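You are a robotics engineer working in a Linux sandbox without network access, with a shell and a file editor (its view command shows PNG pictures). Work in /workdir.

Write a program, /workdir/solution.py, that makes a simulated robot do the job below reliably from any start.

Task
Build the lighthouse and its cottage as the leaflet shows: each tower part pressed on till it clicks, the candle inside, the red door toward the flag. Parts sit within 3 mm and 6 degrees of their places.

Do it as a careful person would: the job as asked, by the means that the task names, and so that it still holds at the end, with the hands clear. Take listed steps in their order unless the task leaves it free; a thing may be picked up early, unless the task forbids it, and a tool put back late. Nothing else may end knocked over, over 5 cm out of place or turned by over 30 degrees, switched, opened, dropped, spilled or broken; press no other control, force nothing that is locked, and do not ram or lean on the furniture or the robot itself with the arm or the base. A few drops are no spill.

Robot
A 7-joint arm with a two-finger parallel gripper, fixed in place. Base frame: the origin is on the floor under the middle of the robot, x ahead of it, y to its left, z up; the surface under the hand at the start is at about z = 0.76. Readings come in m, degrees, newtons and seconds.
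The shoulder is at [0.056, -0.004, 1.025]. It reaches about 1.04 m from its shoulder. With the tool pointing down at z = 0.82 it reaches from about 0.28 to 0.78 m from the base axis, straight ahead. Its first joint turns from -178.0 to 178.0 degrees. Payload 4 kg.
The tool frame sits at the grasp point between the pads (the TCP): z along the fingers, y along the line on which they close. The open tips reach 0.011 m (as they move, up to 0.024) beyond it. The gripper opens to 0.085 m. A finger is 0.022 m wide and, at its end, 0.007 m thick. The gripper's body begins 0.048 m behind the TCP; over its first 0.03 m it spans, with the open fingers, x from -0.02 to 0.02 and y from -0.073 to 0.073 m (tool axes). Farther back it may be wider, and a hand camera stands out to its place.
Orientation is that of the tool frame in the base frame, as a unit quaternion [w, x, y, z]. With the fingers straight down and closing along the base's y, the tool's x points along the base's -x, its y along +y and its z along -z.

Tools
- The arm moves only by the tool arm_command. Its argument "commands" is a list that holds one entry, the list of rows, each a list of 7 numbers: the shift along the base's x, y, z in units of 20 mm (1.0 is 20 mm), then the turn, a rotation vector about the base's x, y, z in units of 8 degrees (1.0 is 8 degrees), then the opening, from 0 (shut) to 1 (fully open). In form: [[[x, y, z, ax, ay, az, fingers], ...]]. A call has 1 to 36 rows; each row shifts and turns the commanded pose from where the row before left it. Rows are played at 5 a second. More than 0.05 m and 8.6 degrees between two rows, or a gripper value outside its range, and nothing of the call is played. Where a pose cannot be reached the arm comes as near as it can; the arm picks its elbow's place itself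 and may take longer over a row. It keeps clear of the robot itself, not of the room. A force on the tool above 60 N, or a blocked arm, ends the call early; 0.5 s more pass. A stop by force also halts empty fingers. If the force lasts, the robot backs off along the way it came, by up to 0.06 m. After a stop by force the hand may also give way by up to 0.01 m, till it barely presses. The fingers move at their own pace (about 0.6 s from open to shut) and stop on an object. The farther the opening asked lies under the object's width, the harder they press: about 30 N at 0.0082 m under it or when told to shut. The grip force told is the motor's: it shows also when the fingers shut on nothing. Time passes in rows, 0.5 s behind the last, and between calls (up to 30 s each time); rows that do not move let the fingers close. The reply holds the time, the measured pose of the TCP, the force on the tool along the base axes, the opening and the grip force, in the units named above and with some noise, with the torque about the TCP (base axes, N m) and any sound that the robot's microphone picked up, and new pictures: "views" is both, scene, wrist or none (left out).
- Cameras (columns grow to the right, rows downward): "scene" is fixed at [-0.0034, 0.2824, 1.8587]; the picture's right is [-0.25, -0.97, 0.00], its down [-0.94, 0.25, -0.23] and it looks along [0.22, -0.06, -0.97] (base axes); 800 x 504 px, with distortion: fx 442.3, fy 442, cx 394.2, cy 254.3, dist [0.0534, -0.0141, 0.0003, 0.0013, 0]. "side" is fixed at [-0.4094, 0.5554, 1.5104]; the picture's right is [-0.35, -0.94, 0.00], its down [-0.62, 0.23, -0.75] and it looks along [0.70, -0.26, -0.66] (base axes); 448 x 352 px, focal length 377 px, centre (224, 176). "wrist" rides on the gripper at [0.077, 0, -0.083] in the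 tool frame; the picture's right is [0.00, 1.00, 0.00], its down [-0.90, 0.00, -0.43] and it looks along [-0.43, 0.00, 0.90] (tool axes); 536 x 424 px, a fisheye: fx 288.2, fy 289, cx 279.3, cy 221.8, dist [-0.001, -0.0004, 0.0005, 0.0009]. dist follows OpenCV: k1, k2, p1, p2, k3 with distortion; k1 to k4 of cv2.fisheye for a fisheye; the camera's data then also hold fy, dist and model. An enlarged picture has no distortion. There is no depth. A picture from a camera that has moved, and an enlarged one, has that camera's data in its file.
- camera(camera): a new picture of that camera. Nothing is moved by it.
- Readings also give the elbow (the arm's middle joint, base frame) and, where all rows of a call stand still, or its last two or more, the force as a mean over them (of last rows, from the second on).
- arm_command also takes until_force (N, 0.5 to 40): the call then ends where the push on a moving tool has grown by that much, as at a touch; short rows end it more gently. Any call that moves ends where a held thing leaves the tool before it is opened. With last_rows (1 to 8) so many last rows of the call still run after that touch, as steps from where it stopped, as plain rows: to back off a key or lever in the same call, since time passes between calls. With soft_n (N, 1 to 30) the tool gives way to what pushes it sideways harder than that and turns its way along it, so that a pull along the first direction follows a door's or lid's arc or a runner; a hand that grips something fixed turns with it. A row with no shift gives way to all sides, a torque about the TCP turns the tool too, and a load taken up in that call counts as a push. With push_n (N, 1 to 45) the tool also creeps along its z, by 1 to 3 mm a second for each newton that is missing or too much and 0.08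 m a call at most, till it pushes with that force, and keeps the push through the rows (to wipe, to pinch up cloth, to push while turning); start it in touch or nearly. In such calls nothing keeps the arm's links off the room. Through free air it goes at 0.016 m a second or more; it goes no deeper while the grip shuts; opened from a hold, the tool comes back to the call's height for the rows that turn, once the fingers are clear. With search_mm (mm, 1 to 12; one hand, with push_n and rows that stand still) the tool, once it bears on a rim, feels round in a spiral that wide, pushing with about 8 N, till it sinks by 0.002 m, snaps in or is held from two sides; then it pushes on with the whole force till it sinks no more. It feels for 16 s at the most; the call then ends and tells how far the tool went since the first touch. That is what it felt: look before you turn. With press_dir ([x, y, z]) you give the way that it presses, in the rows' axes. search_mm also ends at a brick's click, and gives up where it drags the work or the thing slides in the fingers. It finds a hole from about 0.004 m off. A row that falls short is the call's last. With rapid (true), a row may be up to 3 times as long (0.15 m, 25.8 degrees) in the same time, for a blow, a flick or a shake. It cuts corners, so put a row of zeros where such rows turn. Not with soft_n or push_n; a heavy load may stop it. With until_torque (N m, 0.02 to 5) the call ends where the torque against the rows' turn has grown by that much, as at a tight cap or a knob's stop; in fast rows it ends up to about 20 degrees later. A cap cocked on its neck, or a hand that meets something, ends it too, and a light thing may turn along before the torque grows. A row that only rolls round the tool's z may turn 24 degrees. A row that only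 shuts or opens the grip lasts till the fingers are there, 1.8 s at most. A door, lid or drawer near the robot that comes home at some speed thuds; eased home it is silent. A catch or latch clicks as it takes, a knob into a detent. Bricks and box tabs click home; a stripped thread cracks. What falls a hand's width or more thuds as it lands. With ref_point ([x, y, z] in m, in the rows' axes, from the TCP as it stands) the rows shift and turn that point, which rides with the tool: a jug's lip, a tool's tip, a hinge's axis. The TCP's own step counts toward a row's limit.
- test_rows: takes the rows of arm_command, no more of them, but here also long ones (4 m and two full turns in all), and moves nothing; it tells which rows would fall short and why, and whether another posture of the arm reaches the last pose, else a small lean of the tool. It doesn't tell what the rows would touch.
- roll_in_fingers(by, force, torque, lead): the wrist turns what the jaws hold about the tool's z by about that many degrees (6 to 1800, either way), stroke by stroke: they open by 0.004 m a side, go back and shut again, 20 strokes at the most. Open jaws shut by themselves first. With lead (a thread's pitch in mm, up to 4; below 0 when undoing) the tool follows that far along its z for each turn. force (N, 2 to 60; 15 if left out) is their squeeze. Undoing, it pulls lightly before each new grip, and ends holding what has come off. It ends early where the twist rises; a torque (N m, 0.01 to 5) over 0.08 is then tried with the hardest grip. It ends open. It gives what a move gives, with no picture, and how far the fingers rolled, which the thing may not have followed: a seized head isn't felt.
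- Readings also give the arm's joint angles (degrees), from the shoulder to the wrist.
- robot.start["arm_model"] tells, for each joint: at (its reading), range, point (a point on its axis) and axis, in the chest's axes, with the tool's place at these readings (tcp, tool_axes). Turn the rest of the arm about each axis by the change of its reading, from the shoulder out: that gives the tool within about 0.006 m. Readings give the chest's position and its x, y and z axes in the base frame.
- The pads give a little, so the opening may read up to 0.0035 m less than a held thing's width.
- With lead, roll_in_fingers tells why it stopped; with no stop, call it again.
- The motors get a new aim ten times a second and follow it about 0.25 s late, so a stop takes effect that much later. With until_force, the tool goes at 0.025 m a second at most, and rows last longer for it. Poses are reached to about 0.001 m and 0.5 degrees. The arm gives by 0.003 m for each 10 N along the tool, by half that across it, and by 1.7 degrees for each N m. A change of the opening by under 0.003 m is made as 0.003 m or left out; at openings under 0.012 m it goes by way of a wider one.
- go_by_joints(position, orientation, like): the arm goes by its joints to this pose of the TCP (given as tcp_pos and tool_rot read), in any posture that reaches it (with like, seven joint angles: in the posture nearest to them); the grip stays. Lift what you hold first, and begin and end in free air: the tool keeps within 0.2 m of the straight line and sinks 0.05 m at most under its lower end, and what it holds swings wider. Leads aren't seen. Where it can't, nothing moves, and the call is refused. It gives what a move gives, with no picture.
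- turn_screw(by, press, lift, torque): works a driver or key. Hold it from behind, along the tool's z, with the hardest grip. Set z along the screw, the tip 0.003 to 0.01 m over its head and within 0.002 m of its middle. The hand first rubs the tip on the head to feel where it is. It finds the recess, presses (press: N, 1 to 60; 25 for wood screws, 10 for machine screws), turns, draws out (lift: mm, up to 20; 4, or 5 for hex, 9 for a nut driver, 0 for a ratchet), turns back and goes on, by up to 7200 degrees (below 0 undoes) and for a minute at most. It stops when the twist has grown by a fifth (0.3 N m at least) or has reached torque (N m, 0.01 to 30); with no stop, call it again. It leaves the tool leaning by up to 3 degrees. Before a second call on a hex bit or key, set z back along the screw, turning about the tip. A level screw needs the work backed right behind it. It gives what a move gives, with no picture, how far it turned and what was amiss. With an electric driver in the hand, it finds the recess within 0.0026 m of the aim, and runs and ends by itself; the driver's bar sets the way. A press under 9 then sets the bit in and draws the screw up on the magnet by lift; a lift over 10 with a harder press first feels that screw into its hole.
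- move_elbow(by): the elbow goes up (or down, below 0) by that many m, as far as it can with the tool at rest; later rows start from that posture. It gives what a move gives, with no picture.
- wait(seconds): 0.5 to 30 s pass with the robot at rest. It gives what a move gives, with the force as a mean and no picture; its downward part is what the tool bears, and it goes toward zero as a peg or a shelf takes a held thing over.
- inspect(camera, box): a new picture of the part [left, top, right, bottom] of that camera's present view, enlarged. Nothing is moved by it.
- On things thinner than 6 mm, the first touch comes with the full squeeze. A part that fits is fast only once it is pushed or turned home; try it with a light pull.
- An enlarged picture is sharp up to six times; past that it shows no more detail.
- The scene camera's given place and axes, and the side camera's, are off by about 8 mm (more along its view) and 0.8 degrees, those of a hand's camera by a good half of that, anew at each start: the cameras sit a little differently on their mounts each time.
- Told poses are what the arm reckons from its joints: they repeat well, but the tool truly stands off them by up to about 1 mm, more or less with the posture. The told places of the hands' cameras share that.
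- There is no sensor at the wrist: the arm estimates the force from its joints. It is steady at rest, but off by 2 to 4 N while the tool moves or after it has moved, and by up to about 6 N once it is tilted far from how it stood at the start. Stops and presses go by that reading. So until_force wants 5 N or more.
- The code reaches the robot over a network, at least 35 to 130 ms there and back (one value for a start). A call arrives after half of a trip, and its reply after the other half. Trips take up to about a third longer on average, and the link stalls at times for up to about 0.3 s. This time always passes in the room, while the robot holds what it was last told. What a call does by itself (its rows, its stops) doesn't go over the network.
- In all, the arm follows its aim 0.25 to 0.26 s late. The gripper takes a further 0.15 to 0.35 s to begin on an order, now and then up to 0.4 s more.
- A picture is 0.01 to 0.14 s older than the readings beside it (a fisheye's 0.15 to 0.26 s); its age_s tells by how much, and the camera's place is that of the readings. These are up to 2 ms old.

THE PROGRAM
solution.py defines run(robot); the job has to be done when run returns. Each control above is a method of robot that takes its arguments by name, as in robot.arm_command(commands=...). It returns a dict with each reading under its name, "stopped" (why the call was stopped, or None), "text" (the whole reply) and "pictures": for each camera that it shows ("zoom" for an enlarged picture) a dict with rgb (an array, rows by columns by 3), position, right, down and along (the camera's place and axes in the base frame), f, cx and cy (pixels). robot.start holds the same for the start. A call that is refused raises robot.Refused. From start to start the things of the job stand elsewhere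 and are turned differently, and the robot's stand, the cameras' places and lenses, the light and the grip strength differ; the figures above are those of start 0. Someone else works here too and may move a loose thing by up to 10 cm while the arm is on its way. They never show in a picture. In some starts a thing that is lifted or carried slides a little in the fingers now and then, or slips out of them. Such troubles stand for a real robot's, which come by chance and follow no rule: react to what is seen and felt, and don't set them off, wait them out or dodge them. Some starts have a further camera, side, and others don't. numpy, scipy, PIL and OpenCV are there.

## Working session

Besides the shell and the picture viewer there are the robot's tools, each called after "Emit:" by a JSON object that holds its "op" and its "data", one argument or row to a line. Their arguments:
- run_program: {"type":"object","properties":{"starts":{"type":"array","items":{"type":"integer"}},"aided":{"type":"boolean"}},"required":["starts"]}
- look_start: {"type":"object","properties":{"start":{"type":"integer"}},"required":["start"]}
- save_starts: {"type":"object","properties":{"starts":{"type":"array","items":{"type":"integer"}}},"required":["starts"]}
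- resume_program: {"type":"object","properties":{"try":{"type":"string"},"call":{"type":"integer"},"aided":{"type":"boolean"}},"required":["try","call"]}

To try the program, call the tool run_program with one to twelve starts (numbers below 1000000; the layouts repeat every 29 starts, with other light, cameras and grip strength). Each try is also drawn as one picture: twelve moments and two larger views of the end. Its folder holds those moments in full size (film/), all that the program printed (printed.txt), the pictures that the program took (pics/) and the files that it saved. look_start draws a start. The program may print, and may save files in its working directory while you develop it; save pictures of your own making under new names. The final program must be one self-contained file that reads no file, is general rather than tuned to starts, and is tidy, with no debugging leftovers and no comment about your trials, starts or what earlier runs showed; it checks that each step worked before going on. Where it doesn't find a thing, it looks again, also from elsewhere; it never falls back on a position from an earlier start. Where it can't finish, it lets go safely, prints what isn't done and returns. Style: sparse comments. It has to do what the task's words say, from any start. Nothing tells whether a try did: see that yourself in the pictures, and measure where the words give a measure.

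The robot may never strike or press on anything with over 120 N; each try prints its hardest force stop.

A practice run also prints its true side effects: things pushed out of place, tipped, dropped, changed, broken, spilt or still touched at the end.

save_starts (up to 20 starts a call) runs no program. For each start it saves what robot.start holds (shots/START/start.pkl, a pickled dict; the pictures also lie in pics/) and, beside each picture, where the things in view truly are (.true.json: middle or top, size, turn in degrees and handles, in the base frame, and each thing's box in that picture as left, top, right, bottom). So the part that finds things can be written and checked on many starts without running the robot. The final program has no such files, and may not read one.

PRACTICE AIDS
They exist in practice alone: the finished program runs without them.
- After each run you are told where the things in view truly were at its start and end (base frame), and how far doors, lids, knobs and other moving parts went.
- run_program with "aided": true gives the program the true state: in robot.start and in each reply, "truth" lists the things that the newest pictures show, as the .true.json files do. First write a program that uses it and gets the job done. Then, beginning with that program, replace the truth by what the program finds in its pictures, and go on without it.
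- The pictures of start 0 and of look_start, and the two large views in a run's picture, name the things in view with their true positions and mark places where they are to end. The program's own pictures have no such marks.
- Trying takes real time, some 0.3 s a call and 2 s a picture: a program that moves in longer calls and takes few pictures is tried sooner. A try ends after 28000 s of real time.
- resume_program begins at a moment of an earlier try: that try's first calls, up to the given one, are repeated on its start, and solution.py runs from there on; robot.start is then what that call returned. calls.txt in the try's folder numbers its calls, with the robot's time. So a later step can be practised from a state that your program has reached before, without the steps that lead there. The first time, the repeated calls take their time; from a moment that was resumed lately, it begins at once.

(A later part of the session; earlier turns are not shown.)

```bash
cd /workdir && cat src/k_job.py src/g_find.py
```

```text
# ---------------------------------------------------------------- the job

TRIES = 20


class Builder:
    def __init__(self, robot):
        self.world = World()
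        self.arm = Mover(robot, self.world)
        self.scout, self.planner = Scout(robot, self.arm, self.world), Planner(self.world, self.arm.model)
        self.part, self.move, self.grasp = None, None, None

    def holding(self):
        return max(self.move.width - 0.0045, 0.002) < self.arm.gap < self.move.width + 0.004

    def held_pose(self):
        return self.arm.pose @ self.grasp.inv()

    def back_off(self, stance):
        tool = self.arm.pose
        self.arm.follow([tool.shifted(-stance.back * tool.R[:, 2])], 0.012)

    def reach_for(self, part, move):
        """Brings the open fingers round a part, after a last look at it."""
        arm, take, shape, others = self.arm, move.take, part.shape, self.world.things(part)
        arm.opening = take.opening
        arm.travel(take.tool.shifted(-take.back * take.tool.R[:, 2]))
        view = arm.look(part.pose(shape.middle), shape.radius + 0.012)
        seen = fit(shape, part.pose, [view], (1.5, 1, 0.7, 0.5, 0.3), stiffness_of(1, 3, 2, 1), others)
        if in_sight(shape, seen, view, others) > 0.4:
            if appraise(shape, seen, [view], others) < 0.18 or seen.apart(part.pose)[0] > 0.004:
                raise Trouble("it has moved")
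            part.pose = fit(shape, seen, part.views + [view], (0.7, 0.5, 0.3), others=others)
        tool = part.pose @ move.grasp
        part.failed.append(tool)
        way = tool.R[:, 2]
        near = tool.shifted(-0.006 * way)
        arm.settle(tool.shifted(-take.back * way), 0.7 * MM)
        if not arm.follow([near], 0.005, until_force=9):
            arm.creep(way, (near.p - arm.pose.p) @ way)
        if arm.pose.apart(near)[0] < 0.003:
            arm.settle(near, 0.6 * MM)
            arm.creep(way, (tool.p - arm.pose.p) @ way)
        if arm.pose.apart(tool)[0] > 0.0035:
            self.back_off(take)
            raise Trouble("the fingers met something")

    def take(self, part, move):
        self.reach_for(part, move)
        arm = self.arm
        arm.grip(0)
        tool = arm.pose
        self.part, self.move = part, move
        self.grasp = Pose(move.grasp.R, part.pose.into(tool.p) - move.grasp.R[:, 1] * (
            (part.pose.into(tool.p) - move.grasp.p) @ move.grasp.R[:, 1]))
        if not self.holding():
            self.let_go(move.take)
            raise Trouble("the fingers missed it")
        part.handled = True
        part.lose()
        arm.load = self.grasp.into(part.shape.skin[thinned(part.shape.skin, 0.008)])

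    def let_go(self, stance):
        """Eases off, opens the fingers and draws back."""
        arm, part = self.arm, self.part
        arm.ease_off()
        part.pose = self.held_pose() if self.holding() else part.pose
        self.part, arm.load = None, arm.load[:0]
        arm.grip(stance.opening)
        self.back_off(stance)

    def check_grasp(self, view):
        """Finds how the part sits in the fingers; it may have slid."""
        if not self.holding():
            raise Trouble("it slipped out")
        shape, guess, tool = self.part.shape, self.held_pose(), self.arm.pose
        fits = [fit(shape, guess, [view], (1.5, 1, 0.7, 0.5, 0.3, 0.2), stiffness_of(1, 2, 2, 2))]
        if appraise(shape, fits[0], [view]) < 0.4:
            for x, z, degrees in itertools.product((0, -0.005, 0.005), (0, 0.005, 0.01), (0, -12, 12)):
                start = guess.turned(turn(tool.R[:, 1], degrees), tool.p).shifted(tool.R @ [x, 0, z])
                fits.append(fit(shape, start, [view], (2, 1.5, 1, 0.7, 0.5, 0.3, 0.2), stiffness_of(4, 4, 3, 3)))
        score, pose = max(((appraise(shape, pose, [view]), pose) for pose in fits), key=lambda f: f[0])
        if score < 0.15:
            raise Trouble("it sits askew in the fingers")
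        self.grasp = pose.inv() @ tool

    def look_at_load(self):
        view = self.arm.look(self.held_pose()(self.part.shape.middle), self.part.shape.radius + 0.012)
        self.check_grasp(view)
        return view

    def lift(self):
        if not self.arm.follow([self.arm.pose.shifted(Z * 0.025)], 0.008) or not self.holding():
            raise Trouble("it slipped out")

    def hover(self, tool, aside):
        """Carries the part to a pose beside another, or as little above it as keeps the way between them clear."""
        for _ in range(12):
            if self.arm.berth([tool.shifted(aside * share) for share in (0, 0.5, 1)]) > 0.012:
                break
            tool = tool.shifted(Z * 0.008)
        self.arm.travel(tool.shifted(aside))

    def set_down(self, target, stance):
        """Lowers the part on to the table or a board till that bears it."""
        arm = self.arm
        arm.travel((target @ self.grasp).shifted(Z * 0.02))
        arm.creep(-Z, 0.023)
        self.let_go(stance)

    def restage(self, part, move):
        self.take(part, move)
        self.lift()
        self.arm.travel(move.leave.tool.shifted(Z * 0.03))
        self.look_at_load()
        self.set_down(move.target, move.leave)
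        part.staged, part.failed = True, []

    def line_up(self, seat):
        """Brings the part just over its seat, given in the island's frame; gives the tool's pose when it is home."""
        arm, world, part = self.arm, self.world, self.part
        for _ in range(3):
            home = world.island @ seat @ self.grasp
            self.hover(home.shifted(Z * (part.entry + HOVER)), -0.05 * part.stands * unit(level(home.R[:, 0])))
            view = arm.look(world.island(seat.p + Z * part.entry), 0.075)
            if not self.scout.check_island(view, [(part.shape, self.held_pose())]):
                continue
            self.look_at_load()
            over = (world.island @ seat @ self.grasp).shifted(Z * (part.entry + 0.005))
            if not arm.follow([Pose(over.R, level(over.p) + Z * arm.pose.p[2])]) or not arm.follow([over], 0.005,
                                                                                                    until_force=9):
                raise Trouble("it met something over its seat")
            self.look_at_load()
            home = world.island @ seat @ self.grasp
            arm.settle(home.shifted(Z * (part.entry + 0.004)))
            return home
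        raise Trouble("the island keeps moving")

    def slide_on(self, home):
        """Lowers the part on to its seat; tells whether it went all the way."""
        arm = self.arm
        for _ in range(4):
            arm.creep(-Z, arm.pose.p[2] - home.p[2] + 0.003)
            height = arm.pose.p[2] - home.p[2]
            if height < 0.003:
                return True
            if height > self.part.entry + 0.004 or not self.holding() or not arm.feel_for_hole():
                break
        return False

    def fit_on(self, part, move):
        arm, seat = self.arm, self.world.island.inv() @ move.target
        self.take(part, move)
        self.lift()
        for _ in range(3):
            if self.slide_on(self.line_up(seat)):
                break
            arm.ease_off()
            arm.follow([arm.pose.shifted(Z * 0.02)], 0.005)
        else:
            raise Trouble("it does not go on")
        self.let_go(move.leave)
        part.pose, part.failed, part.presses = self.world.island @ seat, [], 0

    def press(self, part):
        """Presses on a seated part's top, harder each time, till it clicks."""
        arm, stance = self.arm, self.planner.pressing(part)
        if not stance:
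            raise Trouble("the fingers cannot get on to it")
        wanted = 1 + sum(other.clicked for other in self.world.parts if other is not part)
        arm.opening, top = stance.opening, stance.tool
        arm.travel(top.shifted(Z * stance.back))
        if arm.follow([top.shifted(Z * 0.008)], 0.008, until_force=9):
            arm.settle(top.shifted(Z * 0.008))
        arm.creep(-Z, arm.pose.p[2] - top.p[2] + 0.006)
        touched = abs(arm.pose.p[2] - top.p[2]) < 0.004
        if not (touched and arm.bear_down(wanted, 40)):
            arm.ease_off()
            arm.grip(min(stance.opening, 0.011))
        arm.follow([arm.pose.shifted(Z * stance.back)], 0.012)
        if not touched:
            raise Trouble("its top is not where it should be")
        part.presses += 1
        if part.presses > 1:
            self.mend(wanted)
        part.clicked = arm.snaps >= wanted

    def mend(self, wanted):
        """A joint lower down that has sprung open shuts only when its own part is pushed."""
        arm = self.arm
        for part in self.world.parts:
            if not part.clicked or arm.snaps >= wanted:
                continue
            self.scout.check_island(*self.scout.views_of(self.world.island.p, 0.14, CLOSE_UP[:1]))
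            if stance := self.planner.flanking(part):
                arm.opening, tool = stance.opening, stance.tool
                arm.travel(tool.shifted(-stance.back * tool.R[:, 2]))
                if arm.follow([tool], 0.005, until_force=9):
                    arm.settle(tool)
                    arm.grip(0)
                    arm.bear_down(wanted, 30)
                    arm.grip(stance.opening)
                self.back_off(stance)

    def bring(self, part):
        """Puts a part on its seat or, if the hand cannot do that in one go, lays it ready on a board."""
        planner, staged = self.planner, part.staged
        part.staged = False
        if move := not staged and planner.to_seat(part, 4 if part.stands else 5.5):
            self.fit_on(part, move)
        elif move := not staged and planner.to_board(part, 14):
            self.restage(part, move)
        elif move := planner.to_seat(part, 10):
            self.fit_on(part, move)
        elif move := planner.to_board(part, 24):
            self.restage(part, move)
        else:
            raise Trouble("the fingers cannot get round it")

    def turn_flag(self, part):
        """Turns the standing flag till the pennant points as in the leaflet. It may spin as the fingers shut."""
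        arm, world = self.arm, self.world
        target = Pose(world.island.R, part.pose.p)
        part.pose = Pose(turn(Z, heading(part.pose.R[:, 0])), part.pose.p)
        move = self.planner.move(part, [(target, 0)], 0, 14)
        if not move:
            raise Trouble("the fingers cannot get round it")
        self.take(part, move)
        for _ in range(3):
            tool, guess = arm.pose, self.held_pose()
            view = arm.look(guess(Z * 0.065), 0.05)
            score, seen = max(sightings_at_seat(part, guess, [view], world), key=lambda f: f[0])
            if score > 0.25:
                self.grasp = Pose(turn(Z, heading(seen.R[:, 0])), guess.p).inv() @ tool
            planned = roll_of(move.leave.tool) - roll_of(tool)
            degrees = planned + wrap(heading(target.R[:, 0]) - heading(self.held_pose().R[:, 0]) - planned)
            if abs(degrees) < 1:
                break
            arm.follow([tool.turned(turn(Z, degrees * share), guess.p) for share in np.linspace(0.2, 1, 5)])
        self.let_go(move.leave)

    def attempt(self, part, degrees):
        """Looks at a part and does the next thing that it needs; tells whether no more is to be done to it."""
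        if not self.scout.surveyed:
            self.scout.survey()
        self.scout.locate(part)
        aside, above, tilt, yaw = self.world.misfit(part)
        if max(aside, above) > 0.0035 or tilt > 5 or (part.stands and yaw > degrees):
            self.bring(part)
        elif part.clicks:
            self.press(part)
            return part.clicked or part.presses >= 3
        elif yaw > degrees:
            self.turn_flag(part)
        else:
            return True
        return False

    def recover(self):
        """Frees the hand: a part that is still held goes back to where it was taken."""
        part, arm = self.part, self.arm
        if not part:
            return
        arm.grip(0)
        if arm.gap > 0.002:
            try:
                arm.follow([arm.pose.shifted(Z * 0.02)], 0.008)
                return self.set_down(self.move.take.tool @ self.move.grasp.inv(), self.move.take)
            except Trouble:
                arm.grip(0)
        if arm.gap > 0.002:
            arm.follow([arm.pose.shifted(-Z * 0.35)], 0.005, True, until_force=6)
            arm.creep(-Z, 0.012)
        part.last_at = arm.pose.p
        self.let_go(self.move.take)

    def build(self, part):
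        """Works at a part till it is seen to be in place."""
        part.placed, troubles = False, []
        for count in range(TRIES):
            try:
                if self.attempt(part, 3.5 if count < TRIES / 2 else 5.5):
                    part.placed, part.views = True, []
                    self.world.move_island(self.world.island)
                    return
            except Trouble as trouble:
                self.recover()
                troubles.append(str(trouble))
                if troubles.count(NOWHERE) > 1:
                    break
        raise Trouble(f"the {part.name}: {troubles[-1] if troubles else 'it does not sit right'}")


def run(robot):
    builder = Builder(robot)
    parts = builder.world.parts
    try:
        for part in parts + [part for part in parts if part.name in ("flag", "roof")]:
            builder.build(part)
    except Trouble as trouble:
        print(f"Stopped, {trouble}.")
    for part in parts:
        if not part.placed:
            print(f"Not in place: the {part.name}.")
        elif part.clicks and not part.clicked:
            print(f"In place, but not heard to click: the {part.name}.")


# ---------------------------------------------------------------- finding things

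def spot_grass(view, height):
    """The middles of the large patches of grass within the arm's reach, the largest first."""
    places = grid(Z * height, 0.9, 0.01)
    side = int(np.sqrt(len(places)))
    green, spots = view.tint("grass", places), []
    share = cv2.blur(green.reshape(side, side), (11, 11)).ravel()
    while share.max() > 0.35 and len(spots) < 3:
        near = np.linalg.norm(places - places[share.argmax()], axis=1) < 0.15
        spots.append(np.average(places[near], 0, green[near]))
        share[near] = 0
    return spots


def sight_island(shape, view, near, spread, yaws, others=()):
    """The island's pose as one view shows it, and the score."""
    places = grid(near + Z * shape.skin[:, 2].min(), spread, 3 * MM)
    poses = [fit(shape, pose, [view], (3, 2, 1.5, 1.5, 1, 1, 0.6), stiffness_of(0.5, 5, 5, 10), others)
             for _, pose in search(shape, [turn(Z, yaw) for yaw in yaws], places, [view], 3 * MM, 1)[:3]]
    pose = max(poses, key=lambda pose: edge_score(shape, pose, [view], others, 0.5))
    pose = fit(shape, pose, [view], (0.6, 0.4, 0.3, 0.2, 0.2), stiffness_of(2, 5, 5, 10), others)
    return pose, appraise(shape, pose, [view], others, False)


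def calibrate(sightings, table):
    """How the camera sits on the hand, and the island's pose, from (view, island in the camera's frame)."""
    first = sightings[0][0].pose @ sightings[0][1]
    centre = ISLAND.middle

    def unpack(x):
        mount = Pose().turned(spin(x[:3]), CAMERA.p).shifted(x[3:6])
        return mount, Pose(turn(Z, x[6]), x[7:])

    def misfit(x):
        mount, island = unpack(x)
        terms = [x[:3] / np.radians(0.6), x[3:6] / (5 * MM), [(x[9] - table - GRASS) / (2 * MM)]]
        for view, seen in sightings:
            view.correct(mount)
            pose = view.pose @ seen
            terms += [(pose(centre) - island(centre)) / (0.5 * MM),
                      np.degrees(rotvec(pose.R @ island.R.T)) / [0.5, 0.5, 0.15]]
        return np.concatenate(terms)

    guess = np.r_[np.zeros(6), heading(first.R[:, 0]), first.p]
    x = least_squares(misfit, guess, loss="soft_l1", f_scale=2, x_scale="jac").x
    return unpack(x)


def spot_boards(views, near, table):
    """The rough poses of the wooden boards that lie on the cloth round a point."""
    places = grid(level(near) + Z * table, 0.6, 0.01)
    places = places[np.max([view.tint("wood", places) for view in views], 0) > 0.3]
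    boards = []
    for score, pose in search(BOARD_ON_CLOTH, [turn(Z, yaw) for yaw in range(0, 180, 6)], places, views, 0.01, 0.25):
        if all(np.linalg.norm(pose.p - other.p) > 0.22 for _, other in boards):
            boards.append((score, pose))
    return boards[:2]


def appraise(shape, pose, views, others=(), by_colour=True):
    """From 0 to 1: how well the views bear out that the shape is there."""
    blur = 0.7 / min(view.scale(pose.p) for view in views) / MM
    score = edge_score(shape, pose, views, others, blur)
    return score * (0.3 + 0.7 * colour_score(shape, pose, views, others)) if by_colour else score


def sight_flat(shape, views, near, spread, yaws, reach):
    """The pose of a thing that lies flat with its foot at the height of a point, and the score."""
    found = search(shape, [turn(Z, yaw) for yaw in yaws], grid(near, spread, reach), views, reach, 1)
    poses = [fit(shape, pose, views, reach / MM * np.array([1, 0.7, 0.5, 0.3, 0.2]), FLAT) for _, pose in found[:5]]
    return max(((edge_score(shape, pose, views, blur=0.6), pose) for pose in poses), key=lambda f: f[0])


def credit(part, pose, views, world):
    """The appraisal of a loose part, lowered where it would hang in the air or lie in an unusual way."""
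    others = world.things(part)
    hover = abs(world.room(pose(part.shape.skin), world.ground() + others).min())
    usual = not part.stands or angle(pose.R[:, 2], Z) < 35
    return appraise(part.shape, pose, views, others) * (0.5 + 0.5 * np.exp(-(hover / 0.006) ** 4)) * (1 if usual else 0.9)


def sightings_of(part, views, centre, half, world, thorough=True):
    """The likely poses of a part round a point, as (score, pose), best first."""
    shape, others = part.shape, world.things(part)
    places = grid(centre, half, 3 * MM)
    places[:, 2] = world.floor(places)
    shown = np.array([view.holds(view.project(places)) for view in views])
    likely = shown.any(0) & world.open_table(places)
    if half > 0.05:
        likely &= world.room(places + Z * 0.008, world.bodies(part)) > 0
        for point in part.not_at:
            likely &= np.linalg.norm((places - point)[:, :2], axis=1) > 0.02
    around = places[:, None] + np.vstack([Z * 0, circle(6) * 3.5 * MM]) + Z * (0.01 if part.stands else 0.003)
    for view, held in zip(views, shown) if part.colour else ():
        likely &= (view.tint(part.colour, around).mean(1) > 0.35) | ~held
    starts = []
    for _, pose in search(shape, part.turns(thorough), places[likely], views, 3 * MM):
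        if len(starts) < 10 and all(np.linalg.norm(pose(shape.middle) - other(shape.middle)) > 0.012
                                    or np.abs(part.look(pose.R) - part.look(other.R)).max() > 0.3 for other in starts):
            starts.append(pose)
    last = max(0.3, 0.6 / views[0].scale(centre) / MM)
    poses = [fit(shape, pose, views, np.geomspace(3, last, 9), others=others) for pose in starts]
    return sorted(((credit(part, pose, views, world), pose) for pose in poses), key=lambda f: -f[0])


def sightings_at_seat(part, guess, views, world):
    """The likely poses of a part that is on its seat, or caught askew on it, as (score, pose)."""
    shape, others, seat = part.shape, world.things(part), world.island @ part.seat
    turns = [seat.R @ turn(Z, yaw) for yaw in range(0, 1 if part.round else part.period, 6)]
    leaning = [turn(axis, 15) @ seat.R for axis in circle(8)]
    starts = [guess] + [pose for turns in (turns, leaning)
                        for _, pose in search(shape, turns, grid(seat.p, 0.01, 3 * MM), views, 3 * MM, 1)[:3]]
    poses = [fit(shape, pose, views, np.geomspace(2, 0.3, 7), others=others) for pose in starts]
    return [(appraise(shape, pose, views, others), pose) for pose in poses]


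def take_stock(parts, scenes, world):
    """Gives a pose to those of the parts that show in any (views, centre, half)."""
    for clear, thorough in itertools.product((False, True), repeat=2):
        offers = [(score, part, pose) for part in parts if not part.pose and part.shape.clear == clear for scene in scenes
                  for score, pose in sightings_of(part, *scene, world, thorough)]
        for score, part, pose in sorted(offers, key=lambda offer: -offer[0]):
            inside = world.room(pose(part.shape.skin), world.things(part)) < -2 * MM
            if not part.pose and score > (0.22 if thorough else 0.36) and inside.mean() < 0.03 and all(
                    np.linalg.norm(pose(part.shape.middle) - at(shape.middle)) > 0.014 for shape, at in world.things(part)):
                part.pose = pose


def still_there(part, views, world):
    """Refits a part where the views show it; tells False if they show that it is gone."""
    others = world.things(part)
    views = [view for view in views if in_sight(part.shape, part.pose, view, others) > 0.7]
    if not views:
        return True
    pose = fit(part.shape, part.pose, views, (1.5, 1, 0.7, 0.5), stiffness_of(2, 3, 3, 1.5), others)
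    if appraise(part.shape, pose, views, others) < 0.2:
        return False
    if not part.placed:
        part.pose = pose
    return True


def face_marks(part, pose, views, others=()):
    """Turns a pose about its axis till the part's dark patches lie where the views show them.
    Also tells how clearly that turn beats the others."""
    yaws = np.arange(0, part.period, 1.5 if part.round else 180)
    marks = np.vstack([part.marks @ turn(Z, yaw).T for yaw in yaws])
    wall = marks * [1, 1, 0] + Z * 0.026
    votes = np.zeros(len(marks))
    for view in views:
        eye, green = pose.into(view.pose.p), view.rgb[..., 1].astype(float)
        facing = (unit(eye - marks) * unit(marks * ([1, 1, 0] if part.round else [0, 1, 0]))).sum(1)
        seen = (facing > 0.2) & ~view.covered(pose(marks), others)
        dark = 1 - green[view.pixels(pose(marks))] / (green[view.pixels(pose(wall))] + 1)
        votes += seen * facing * (np.clip(dark, 0, 0.6) - 0.3)
    votes = votes.reshape(len(yaws), -1).sum(1)
    best = yaws[votes.argmax()]
    weights = np.maximum(votes - (votes.max() + np.median(votes)) / 2, 0) + 1e-9 * (yaws == best)
    yaw = best + np.average(wrap(yaws - best, part.period), weights=weights * (np.abs(wrap(yaws - best, part.period)) < 20))
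    return pose @ Pose(turn(Z, yaw)), float(votes.max() - votes.min())
```

```bash
cd /workdir && cat src/i_plan.py src/j_scout.py
```

```text
# ---------------------------------------------------------------- choosing grasps

def lack(room, wanted):
    return np.clip(1 - room / wanted, 0, 2) ** 2


@functools.lru_cache(maxsize=None)
def pad_places(width, bottom, top, pitch):
    """Where the TCP may be, in the plane of a band's axis, for the pads to cover it; with a cost, best first."""
    R, tip = DOWN @ turn(Y, pitch), tip_reach(width * MM) / MM
    axis = np.outer(np.linspace(bottom, top, 24), Z)
    step = np.clip((top - bottom) / 8, 1.5, 4)
    across = np.arange(-int(18 / step), int(18 / step) + 1) * step
    places = axis.mean(0) - box(across, [0], tip - np.arange(-10, min(width, 26), 0.9)) @ R.T
    x, _, z = ((axis - places[:, None]) @ R).transpose(2, 0, 1)
    held = np.clip(np.min([11 - np.abs(x), tip - z, z - tip + 36], 0) / 4, 0, 1)
    length = held.mean(1) * (top - bottom)
    off_middle, depth = ((held * a).sum(1) / (held.sum(1) + 1e-9) for a in (x, tip - z))
    cost = 6 / np.clip(length, 0.1, 20) + (off_middle / 9) ** 2 + (depth / 40) ** 2
    order = [i for i in np.argsort(cost) if length[i] > 3.5]
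    return places[order] * MM, cost[order]


def pads_clear(part, R, places, width):
    """For each TCP place, whether the pads would shut on nothing wider than the band."""
    skin, tip = part.shape.skin @ R, tip_reach(width * MM)
    x, _, z = (skin[np.abs(skin[:, 1]) > (width / 2 + 1.2) * MM] - (places @ R)[:, None]).transpose(2, 0, 1)
    return ~((np.abs(x) < 0.0125) & (z < tip + 0.002) & (z > tip - 0.04)).any(1)


def graze(width):
    """How far the finger tips may be aimed into the ground: a thin thing is taken with them brushing it."""
    return Z * 1.8 * MM * (width < 20)


class Grips:
    """All the ways to set the hand round a part, in the part's frame, up to an angle with its axis.

    At an angle of 0 only those are kept from which the camera sees the part's front.
    """

    def __init__(self, part, steepest):
        self.kinds = [(band, pitch, direction) for band in part.bands for direction in band[3]
                      for pitch in range(-165, 181, 15)
                      if abs(pitch) <= steepest and (steepest or abs(wrap(direction)) <= 40)]
        self.turns = np.array([turn(Z, direction) @ DOWN @ turn(Y, pitch) for _, pitch, direction in self.kinds])
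        heights = np.array([(band[1] + band[2]) / 2 * MM for band, _, _ in self.kinds])
        self.places = np.outer(heights, Z) - 0.018 * self.turns[:, :, 2]
        self.costs = np.abs(heights - part.shape.middle[2]) / 0.1 + [
            0.2 * part.bands.index(band) + (band[0] < 10) + part.stands * 0.6 * min(abs(pitch) / 15, 1.5)
            for band, pitch, _ in self.kinds]


grips_of = functools.lru_cache(maxsize=None)(Grips)


class Stance:
    """The hand round a part: its pose, the opening it comes and goes with and how far back it is clear."""

    def __init__(self, tool, opening, back, cost):
        self.tool, self.opening, self.back, self.cost = tool, opening, back, cost


class Move:
    """A way to take a part and set it down at target; grasp is the tool's pose in the part's frame."""

    def __init__(self, grasp, width, take, leave, target, cost):
        self.grasp, self.width, self.take, self.leave, self.target, self.cost = grasp, width, take, leave, target, cost


class Planner:
    def __init__(self, world, model):
        self.world, self.model = world, model

    def unease(self, grips, pose, chosen=slice(None)):
        """A cheap measure of how awkward each grip is for the arm."""
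        at = pose(grips.places[chosen])
        x, y, z = np.moveaxis(pose.R @ grips.turns[chosen], -1, 0)
        out = unit(at * [1, 1, 0])
        side = x + x[:, 2:] / (1.001 - z[:, 2:]) * (z - Z)
        roll = np.degrees(np.arccos(np.clip((unit(side) * out).sum(1), -1, 1)))
        tilt = np.degrees(np.arccos(np.clip(-z[:, 2], -1, 1)))
        stretch = np.linalg.norm(self.model.wrist(at, z), axis=1) - SPAN
        return ((tilt / 50) ** 2 + 99 * (tilt > 68) + (y[:, 2] / 0.4) ** 2 + np.minimum((z * out).sum(1), 0) ** 2
                + roll / 600 + (np.maximum(roll - 80, 0) / 60) ** 2
                + 0.5 * np.maximum(1 + stretch / 0.03, 0) ** 2 + 99 * (stretch > 0.005))

    def tip_costs(self, part, pose, R, places, width):
        """For each TCP place, how tight it is for the finger tips."""
        across = np.outer([-1, 1], np.array([0.5, 5, 10]) + width / 2).ravel()
        tips = box([-11, 0, 11], across, [0]) * MM + Z * tip_reach(width * MM)
        points = pose(places[:, None] + tips @ R.T).reshape(-1, 3)
        room, clear = (a.reshape(len(places), -1).min(1) for a in (
            self.world.room(points + graze(width), self.world.bodies(part), 0.004), self.world.clear_of_clutter(points)))
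        return 0.6 * lack(room, 3 * MM) + 99 * (room < 0) + 4 * lack(clear, 0.012)

    def stance(self, part, pose, grasp, width, rise=0.0):
        """How the hand fits round a part at a pose, or None."""
        world, tool = self.world, pose @ grasp
        skin = grasp.into(part.shape.skin)
        back = max(tip_reach(width * MM) - skin[np.abs(skin[:, 0]) < 0.02, 2].min() + 0.012, 0.035)
        beneath = [BOARD, SHORE] + [other.shape for other in world.parts if rise and other.placed and other.stands]
        low_bodies = [body for body in world.bodies(part) if body[0] in beneath]
        tall_bodies = [body for body in world.bodies(part) if body[0] not in beneath]
        best = None
        for play, price in ((18, 0), (11, 0.15), (6, 0.6)):
            gap = int(min(width + play, OPEN / MM))
            (opened, berth), (shut, shut_berth) = hand_cloud(gap), hand_cloud(int(width))
            sweep = np.vstack([opened - Z * back * share for share in (0, 0.33, 0.67, 1)])
            if world.room(grasp(sweep), [(part.shape, Pose())], 0.002, False).min() < 1.5 * MM:
                continue
            points, berth = tool(np.vstack([sweep, shut])), np.r_[np.tile(berth, 4), shut_berth]
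            low = (world.room(points + graze(width), low_bodies, 0.014) - berth).min()
            beside = (world.room(points, tall_bodies, 0.014, False) - berth).min()
            if low < -0.3 * MM or beside < 1.5 * MM:
                continue
            crowding = (0.3 * lack(low, 2 * MM) + 2 * lack(beside, 7 * MM)
                        + 4 * lack(world.clear_of_clutter(points).min(), 0.012))
            if best is None or price + crowding < best.cost:
                best = Stance(tool, gap * MM, back, price + crowding)
            if crowding < 0.15:
                break
        for shift in (0 * Z, -back * tool.R[:, 2], Z * (rise + 0.02)) if best else ():
            joints = self.model.solve(tool.shifted(shift))
            if joints is None:
                return None
            best.cost += strain(joints) / 3
        return best

    def move(self, part, targets, steepest, limit, rise=0.0):
        """The best Move from the part's pose to one of (pose, cost), or None."""
        grips, pose = grips_of(part, steepest), part.pose
        here = grips.costs + self.unease(grips, pose)
        for tool in part.failed:
            here += 1.2 * (((pose.R @ grips.turns) * tool.R).sum((1, 2)) > 2.9)
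        chosen = np.flatnonzero(here < limit)
        if not targets or not len(chosen):
            return None
        totals = here[chosen, None] + np.array([cost + self.unease(grips, at, chosen) for at, cost in targets]).T
        best = None
        for n in np.argsort(totals.min(1)):
            (band, pitch, direction), R, total = grips.kinds[chosen[n]], grips.turns[chosen[n]], totals[n]
            places, costs = pad_places(*band[:3], pitch)
            if total.min() + costs[0] > limit:
                continue
            places = places @ turn(Z, direction).T
            tight, takes = self.tip_costs(part, pose, R, places, band[0]), {}
            usable = tight < 99
            usable[usable] = pads_clear(part, R, places[usable], band[0])
            places, costs, tight = places[usable], costs[usable], tight[usable]
            for k in np.argsort(total)[:6] if len(places) else ():
                if total[k] + costs[0] + 0.05 > limit:
                    break
                target = targets[k][0]
                tighter = np.maximum(tight, self.tip_costs(part, target, R, places, band[0]))
                i = np.argmin(costs + tighter)
                grasp, cost = Pose(R, places[i]), total[k] + costs[i] + 99 * (tighter[i] >= 99)
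                if cost + 0.05 > limit:
                    continue
                if i not in takes:
                    takes[i] = self.stance(part, pose, grasp, band[0])
                if not takes[i] or cost + takes[i].cost + 0.05 > limit:
                    break
                leave = self.stance(part, target, grasp, band[0], rise)
                if leave and cost + takes[i].cost + leave.cost < limit:
                    limit = cost + takes[i].cost + leave.cost
                    best = Move(grasp, band[0] * MM, takes[i], leave, target, limit)
        return best

    def seats(self, part):
        """The flag may go in at any turn, to be set right afterwards."""
        return [(self.world.island @ part.seat @ Pose(turn(Z, yaw)), 0 if part.stands or not yaw else 0.6)
                for yaw in range(0, 360, part.stands and part.period or 15)]

    def to_seat(self, part, limit):
        return self.move(part, self.seats(part), part.steepest, limit, part.entry + HOVER)

    def pressing(self, part):
        """How the finger tips can bear on the top of a seated part, or None."""
        world, gap = self.world, part.press_gap
        skin, stances = part.shape.skin, []
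        top, flat = part.pose(Z * skin[:, 2].max()), skin[skin[:, 2] > skin[:, 2].max() - MM, 0].max() > 0.005
        others = [(other.shape, other.pose) for other in world.parts if other.pose and not world.in_tower(other)]
        for tilt, roll in itertools.product((0, 8, 16, 24, 32), range(-90, 91, 30)):
            R = hand_turn(-Z, roll, top) @ turn(Y, tilt)
            tool = Pose(R, top - R @ [-0.011 * bool(tilt and flat), 0, tip_reach(gap * MM)])
            joints, room = self.model.solve(tool.shifted(Z * 0.03)), world.room(tool(hand_cloud(gap)[0]), others).min()
            if joints is not None and room > 0.003:
                cost = tilt / 16 + abs(roll) / 300 + strain(joints) + 2 * lack(room, 0.015)
                stances.append(Stance(tool, gap * MM, 0.03, cost))
        return min(stances, key=lambda stance: stance.cost, default=None)

    def flanking(self, part):
        """How the hand can take a part of the tower from the side, or None."""
        width, bottom, top, directions = part.bands[0]
        turns = [turn(Z, direction) @ DOWN @ turn(Y, pitch) for direction in directions for pitch in (62, 72)]
        grasps = [Pose(R, Z * (bottom + top) / 2 * MM - R[:, 2] * (tip_reach(width * MM) - 0.012)) for R in turns]
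        stances = [self.stance(part, part.pose, grasp, width, 0.01) for grasp in grasps]
        return min(filter(None, stances), key=lambda stance: stance.cost + abs(roll_of(stance.tool)) / 150, default=None)

    def free_spots(self, part):
        """Up to three roomy places on the boards."""
        world = self.world
        places = np.reshape([board(grid(0 * Z, 0.091, 0.015)) for board in world.boards], (-1, 3))
        room = world.room(places + Z * 0.015, [b for b in world.bodies(part) if b[0] is not BOARD], 0.08, False)
        cost = -room + 0.3 * np.maximum(np.abs(np.linalg.norm(places[:, :2], axis=1) - 0.6) - 0.08, 0)
        cost += 0.04 * np.linalg.norm(places - part.pose.p, axis=1)
        spots = []
        for place in places[np.argsort(cost)]:
            if len(spots) < 3 and all(np.linalg.norm(place - spot) > 0.06 for spot in spots):
                spots.append(place)
        return spots

    def resting(self, part, rests, onward, steepest):
        """Poses clear of other things on a board, each with the cost of going on from it to one of onward."""
        others = [body for body in self.world.bodies(part) if body[0] is not BOARD]
        shape, grips, targets = part.shape, grips_of(part, steepest), []
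        then = grips.costs + np.min([cost + self.unease(grips, at) for at, cost in onward], 0)
        for (rank, spot), rest, yaw in itertools.product(enumerate(self.free_spots(part)), rests, range(0, 360, 30)):
            pose = standing(shape, turn(Z, yaw) @ rest).shifted(spot)
            if self.world.room(pose(shape.skin[some(len(shape.skin), 150)]), others, 0.02, False).min() > 0.012:
                targets.append((pose, 0.2 * rank + (then + self.unease(grips, pose)).min()))
        return [(pose, 2 * (cost - min(cost for _, cost in targets))) for pose, cost in targets]

    def to_board(self, part, limit):
        """The best Move to a place and turn on a board from which the part is easier to take, or None."""
        ready = self.resting(part, part.rests[:1] if part.stands else part.rests, self.seats(part), part.steepest)
        move = self.move(part, ready, 180, limit)
        if move or not ready or not part.stands or angle(part.pose.R[:, 2], Z) < 60:
            return move
        rolls = [turn(X, 90) @ turn(Z, yaw) for yaw in range(0, 360, 30 if part.round else 90)]
        return self.move(part, self.resting(part, rolls, ready, 180), 180, limit)


# ---------------------------------------------------------------- looking round

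# where the camera stands: distance, lean away from the robot, lean to its left, roll
ROUND_ISLAND = [(0.21, 0, 0.5, 75), (0.3, -0.2, 0.3, 20), (0.21, 0, -0.5, -75), (0.19, 0, 0, -10)]
FROM_AFAR = [(0.42, 0, 0.35, 0), (0.42, 0, -0.35, 0)]
CLOSE_UP = [(0.2, -0.2, 0.6, 40), (0.2, -0.2, -0.6, -40)]
OVERHEAD = (0.4, 0, 0, 0)
SCAN = 0.23
NOWHERE = "it is nowhere in sight"


class Scout:
    """Takes the camera round and keeps the world up to date."""

    def __init__(self, robot, arm, world):
        self.robot, self.arm, self.world, self.surveyed = robot, arm, world, False

    def visit(self, point, stop):
        distance, away, left, roll = stop
        out = unit(level(point))
        pose = self.arm.vantage(point, distance, Z + away * out + left * np.cross(Z, out), roll)
        if pose:
            self.arm.travel(pose)
        return pose is not None

    def views_of(self, point, half, stops):
        views = [self.arm.look(point, half) for stop in stops if self.visit(point, stop)]
        if not views:
            raise Trouble("the camera cannot get there")
        return views

    def overviews(self):
        """Views of the table: from the fixed cameras, then from the hand at several headings."""
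        for name, picture in self.robot.start["pictures"].items():
            if name != "wrist":
                corners = [0, 0, *picture["rgb"].shape[1::-1]]
                yield View(self.robot.inspect(camera=name, box=corners)["pictures"]["zoom"])
        for degrees in (0, 40, 80, -40, -80):
            if self.visit(turn(Z, degrees) @ X * 0.55 + Z * self.world.table, OVERHEAD):
                yield self.arm.look_wide()

    def find_island(self):
        """Finds the island and, by it, how the camera sits on the hand. Gives wide views of the table."""
        height = self.world.table + GRASS
        for overview in self.overviews():
            for spot in spot_grass(overview, height):
                if not self.visit(spot, OVERHEAD):
                    continue
                wide = self.arm.look_wide()
                spot = min(spot_grass(wide, height) or [spot], key=lambda other: np.linalg.norm(other - spot))
                view = self.arm.look(spot, 0.14)
                pose, score = sight_island(ISLAND, view, spot, 0.045, range(0, 360, 5))
                if score > 0.3 and self.gauge(view, pose):
                    wide.correct(self.arm.mount)
                    return [overview, wide]
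        raise Trouble("the island is not in sight")

    def gauge(self, view, pose):
        arm, world = self.arm, self.world
        world.move_island(pose)
        sightings = [(view, view.pose.inv() @ pose)]
        for stop in ROUND_ISLAND:
            if self.visit(pose.p, stop):
                view = arm.look(pose.p, 0.09)
                seen, score = sight_island(ISLAND, view, level(pose.p) + Z * (world.table + GRASS), 0.018,
                                           [heading(pose.R[:, 0])])
                if score > 0.3:
                    sightings.append((view, view.pose.inv() @ seen))
        if len(sightings) < 4:
            return False
        arm.mount, island = calibrate(sightings, world.table)
        world.move_island(island)
        world.table = island.p[2] - GRASS
        return True

    def refit_island(self, views, others):
        """Follows a small shift of the island; tells whether the views show it there."""
        world, shape = self.world, self.world.assembly()
        pose = fit(shape, world.island, views, (2, 1.5, 1, 0.7, 0.5, 0.3, 0.2), stiffness_of(0.01, 0.5, 3, 0.5), others)
        seen = appraise(shape, pose, views, others, False) > 0.3
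        if seen:
            world.move_island(pose)
        return seen

    def check_island(self, view, held=()):
        """Refits the island where it was, or else looks for it again; tells whether it had stayed."""
        world, shape = self.world, self.world.assembly()
        if self.refit_island([view], held):
            return True
        for stop in (OVERHEAD, *FROM_AFAR):
            if not self.visit(world.island.p, stop):
                continue
            view = self.arm.look(world.island.p, 0.22)
            spots = [spot for spot in spot_grass(view, world.island.p[2]) if np.linalg.norm(spot - world.island.p) < 0.2]
            for spot in spots[:1] + [world.island.p]:
                pose, score = sight_island(shape, self.arm.look(spot, 0.15), spot, 0.045, range(0, 360, 5))
                if score > 0.3:
                    world.move_island(Pose(pose.R, level(pose.p) + Z * world.island.p[2]))
                    return False
        raise Trouble("the island is not in sight")

    def note_board(self, views, near, spread, yaws):
        """Takes note of a board near a point, and of the block on it, if the views show them."""
        world = self.world
        score, board = sight_flat(BOARD_ON_CLOTH, views, level(near) + Z * world.table, spread, yaws, 0.005)
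        if score > 0.5:
            world.boards = [other for other in world.boards if np.linalg.norm(other.p - board.p) > 0.2] + [board]
            score, holder = sight_flat(HOLDER, views, board.p, 0.125, [heading(board.R[:, 0])], 0.003)
            world.holder = holder if score > 0.4 else world.holder

    def survey(self):
        """Finds the island, the boards and as many parts as show on and round the boards."""
        world, scenes = self.world, []
        overviews = self.find_island()
        side = np.cross(Z, unit(level(world.island.p)))
        for shift in (0, 0.3, -0.3):
            if shift and self.visit(world.island.p + shift * side, OVERHEAD):
                overviews = [self.arm.look_wide()]
            world.map_table(overviews[-1:])
            for _, rough in spot_boards(overviews, world.island.p, world.table):
                if all(np.linalg.norm(rough.p - board.p) > 0.15 for board in world.boards):
                    views = self.views_of(rough.p, SCAN, FROM_AFAR)
                    self.note_board(views, rough.p, 0.05, heading(rough.R[:, 0]) + np.r_[-8:9:4, 82:99:4])
                    world.map_table(views)
                    scenes.append((views, rough.p, SCAN))
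            if len(world.boards) > 1:
                break
        take_stock(world.parts, scenes, world)
        self.surveyed = True

    def review(self, views, but=None):
        """Updates the loose parts that the views should show."""
        for part in self.world.parts:
            if part.pose and not part.placed and part is not but and not still_there(part, views, self.world):
                part.lose()

    def scan(self, centre):
        world = self.world
        views = self.views_of(centre, SCAN, FROM_AFAR)
        for board in list(world.boards):
            if np.linalg.norm(board.p - centre) < 0.15 and edge_score(BOARD_ON_CLOTH, board, views, blur=0.6) < 0.45:
                self.note_board(views, board.p, 0.12, heading(board.R[:, 0]) + np.r_[-44:45:4])
        world.map_table(views)
        self.review(views)
        return views, centre, SCAN

    def haunts(self, part):
        """The places to look for a part: where it was last, the boards, the island, then along the table."""
        world = self.world
        side = np.cross(Z, unit(level(world.island.p))) if len(world.boards) < 2 else unit(
            world.boards[0].p - world.boards[1].p)
        places = [board.p for board in world.boards] + [world.island.p + shift * side for shift in (0, 0.55, -0.55)]
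        if part.last_at is not None:
            places = [part.last_at] + sorted(places, key=lambda place: np.linalg.norm(place - part.last_at))
        return [level(place) + Z * (world.table + BOARD_TOP) for place in places]

    def confirm(self, part):
        """Looks closely at a part; tells whether it is where it was thought to be."""
        world, shape = self.world, part.shape
        centre, others = part.pose(shape.middle), world.things(part)
        views = self.views_of(centre, max(0.07, shape.radius + 0.025), CLOSE_UP)
        self.review(views, part)
        if world.at_seat(part):
            found = sightings_at_seat(part, part.pose, views, world)
        else:
            pose = fit(shape, part.pose, views, np.geomspace(3, 0.3, 9), others=others)
            found = sightings_of(part, views, centre, 0.021, world) + [(credit(part, pose, views, world), pose)]
        score, pose = max(found, key=lambda f: f[0])
        if score < 0.25:
            part.not_at.append(centre)
            part.lose()
            return False
        part.pose, part.views = pose, views
        if world.at_seat(part):
            self.refit_island(views, [(shape, pose)])
        if part.marks is not None:
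            self.face(part, views)
        return True

    def face(self, part, views):
        """Tells the turn of a part by its windows, or by its door, for which a long wall has to show."""
        pose, margin = face_marks(part, part.pose, views, self.world.things(part))
        centre = pose(part.shape.middle)
        out = unit(level(centre))
        for normal in sorted((pose.R[:, 1], -pose.R[:, 1]), key=lambda normal: normal @ out):
            stop = (0.22, 0.65 * normal @ out, 0.65 * normal @ np.cross(Z, out), 0)
            if not part.round and margin < 0.6 and self.visit(centre, stop):
                views = views + [self.arm.look(centre, 0.05)]
                pose, margin = face_marks(part, pose, views, self.world.things(part))
        part.pose = pose

    def locate(self, part):
        """Makes sure of a loose part's pose, hunting for it if need be."""
        world, was_at_seat = self.world, part.pose and self.world.at_seat(part)
        if part.pose and self.confirm(part):
            return
        if part.handled:
            stayed = self.check_island(*self.views_of(world.island.p, 0.14, [OVERHEAD]))
            if not (stayed and was_at_seat):
                last_at, part.pose = part.last_at, world.island @ part.seat
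                if self.confirm(part):
                    return
                part.last_at = last_at
        for centre in self.haunts(part):
            try:
                scene = self.scan(centre)
            except Trouble:
                continue
            for _ in range(3):
                take_stock([other for other in self.world.parts if not other.pose], [scene], self.world)
                if not part.pose:
                    break
                if self.confirm(part):
                    return
        part.not_at.clear()
        raise Trouble(NOWHERE)
```

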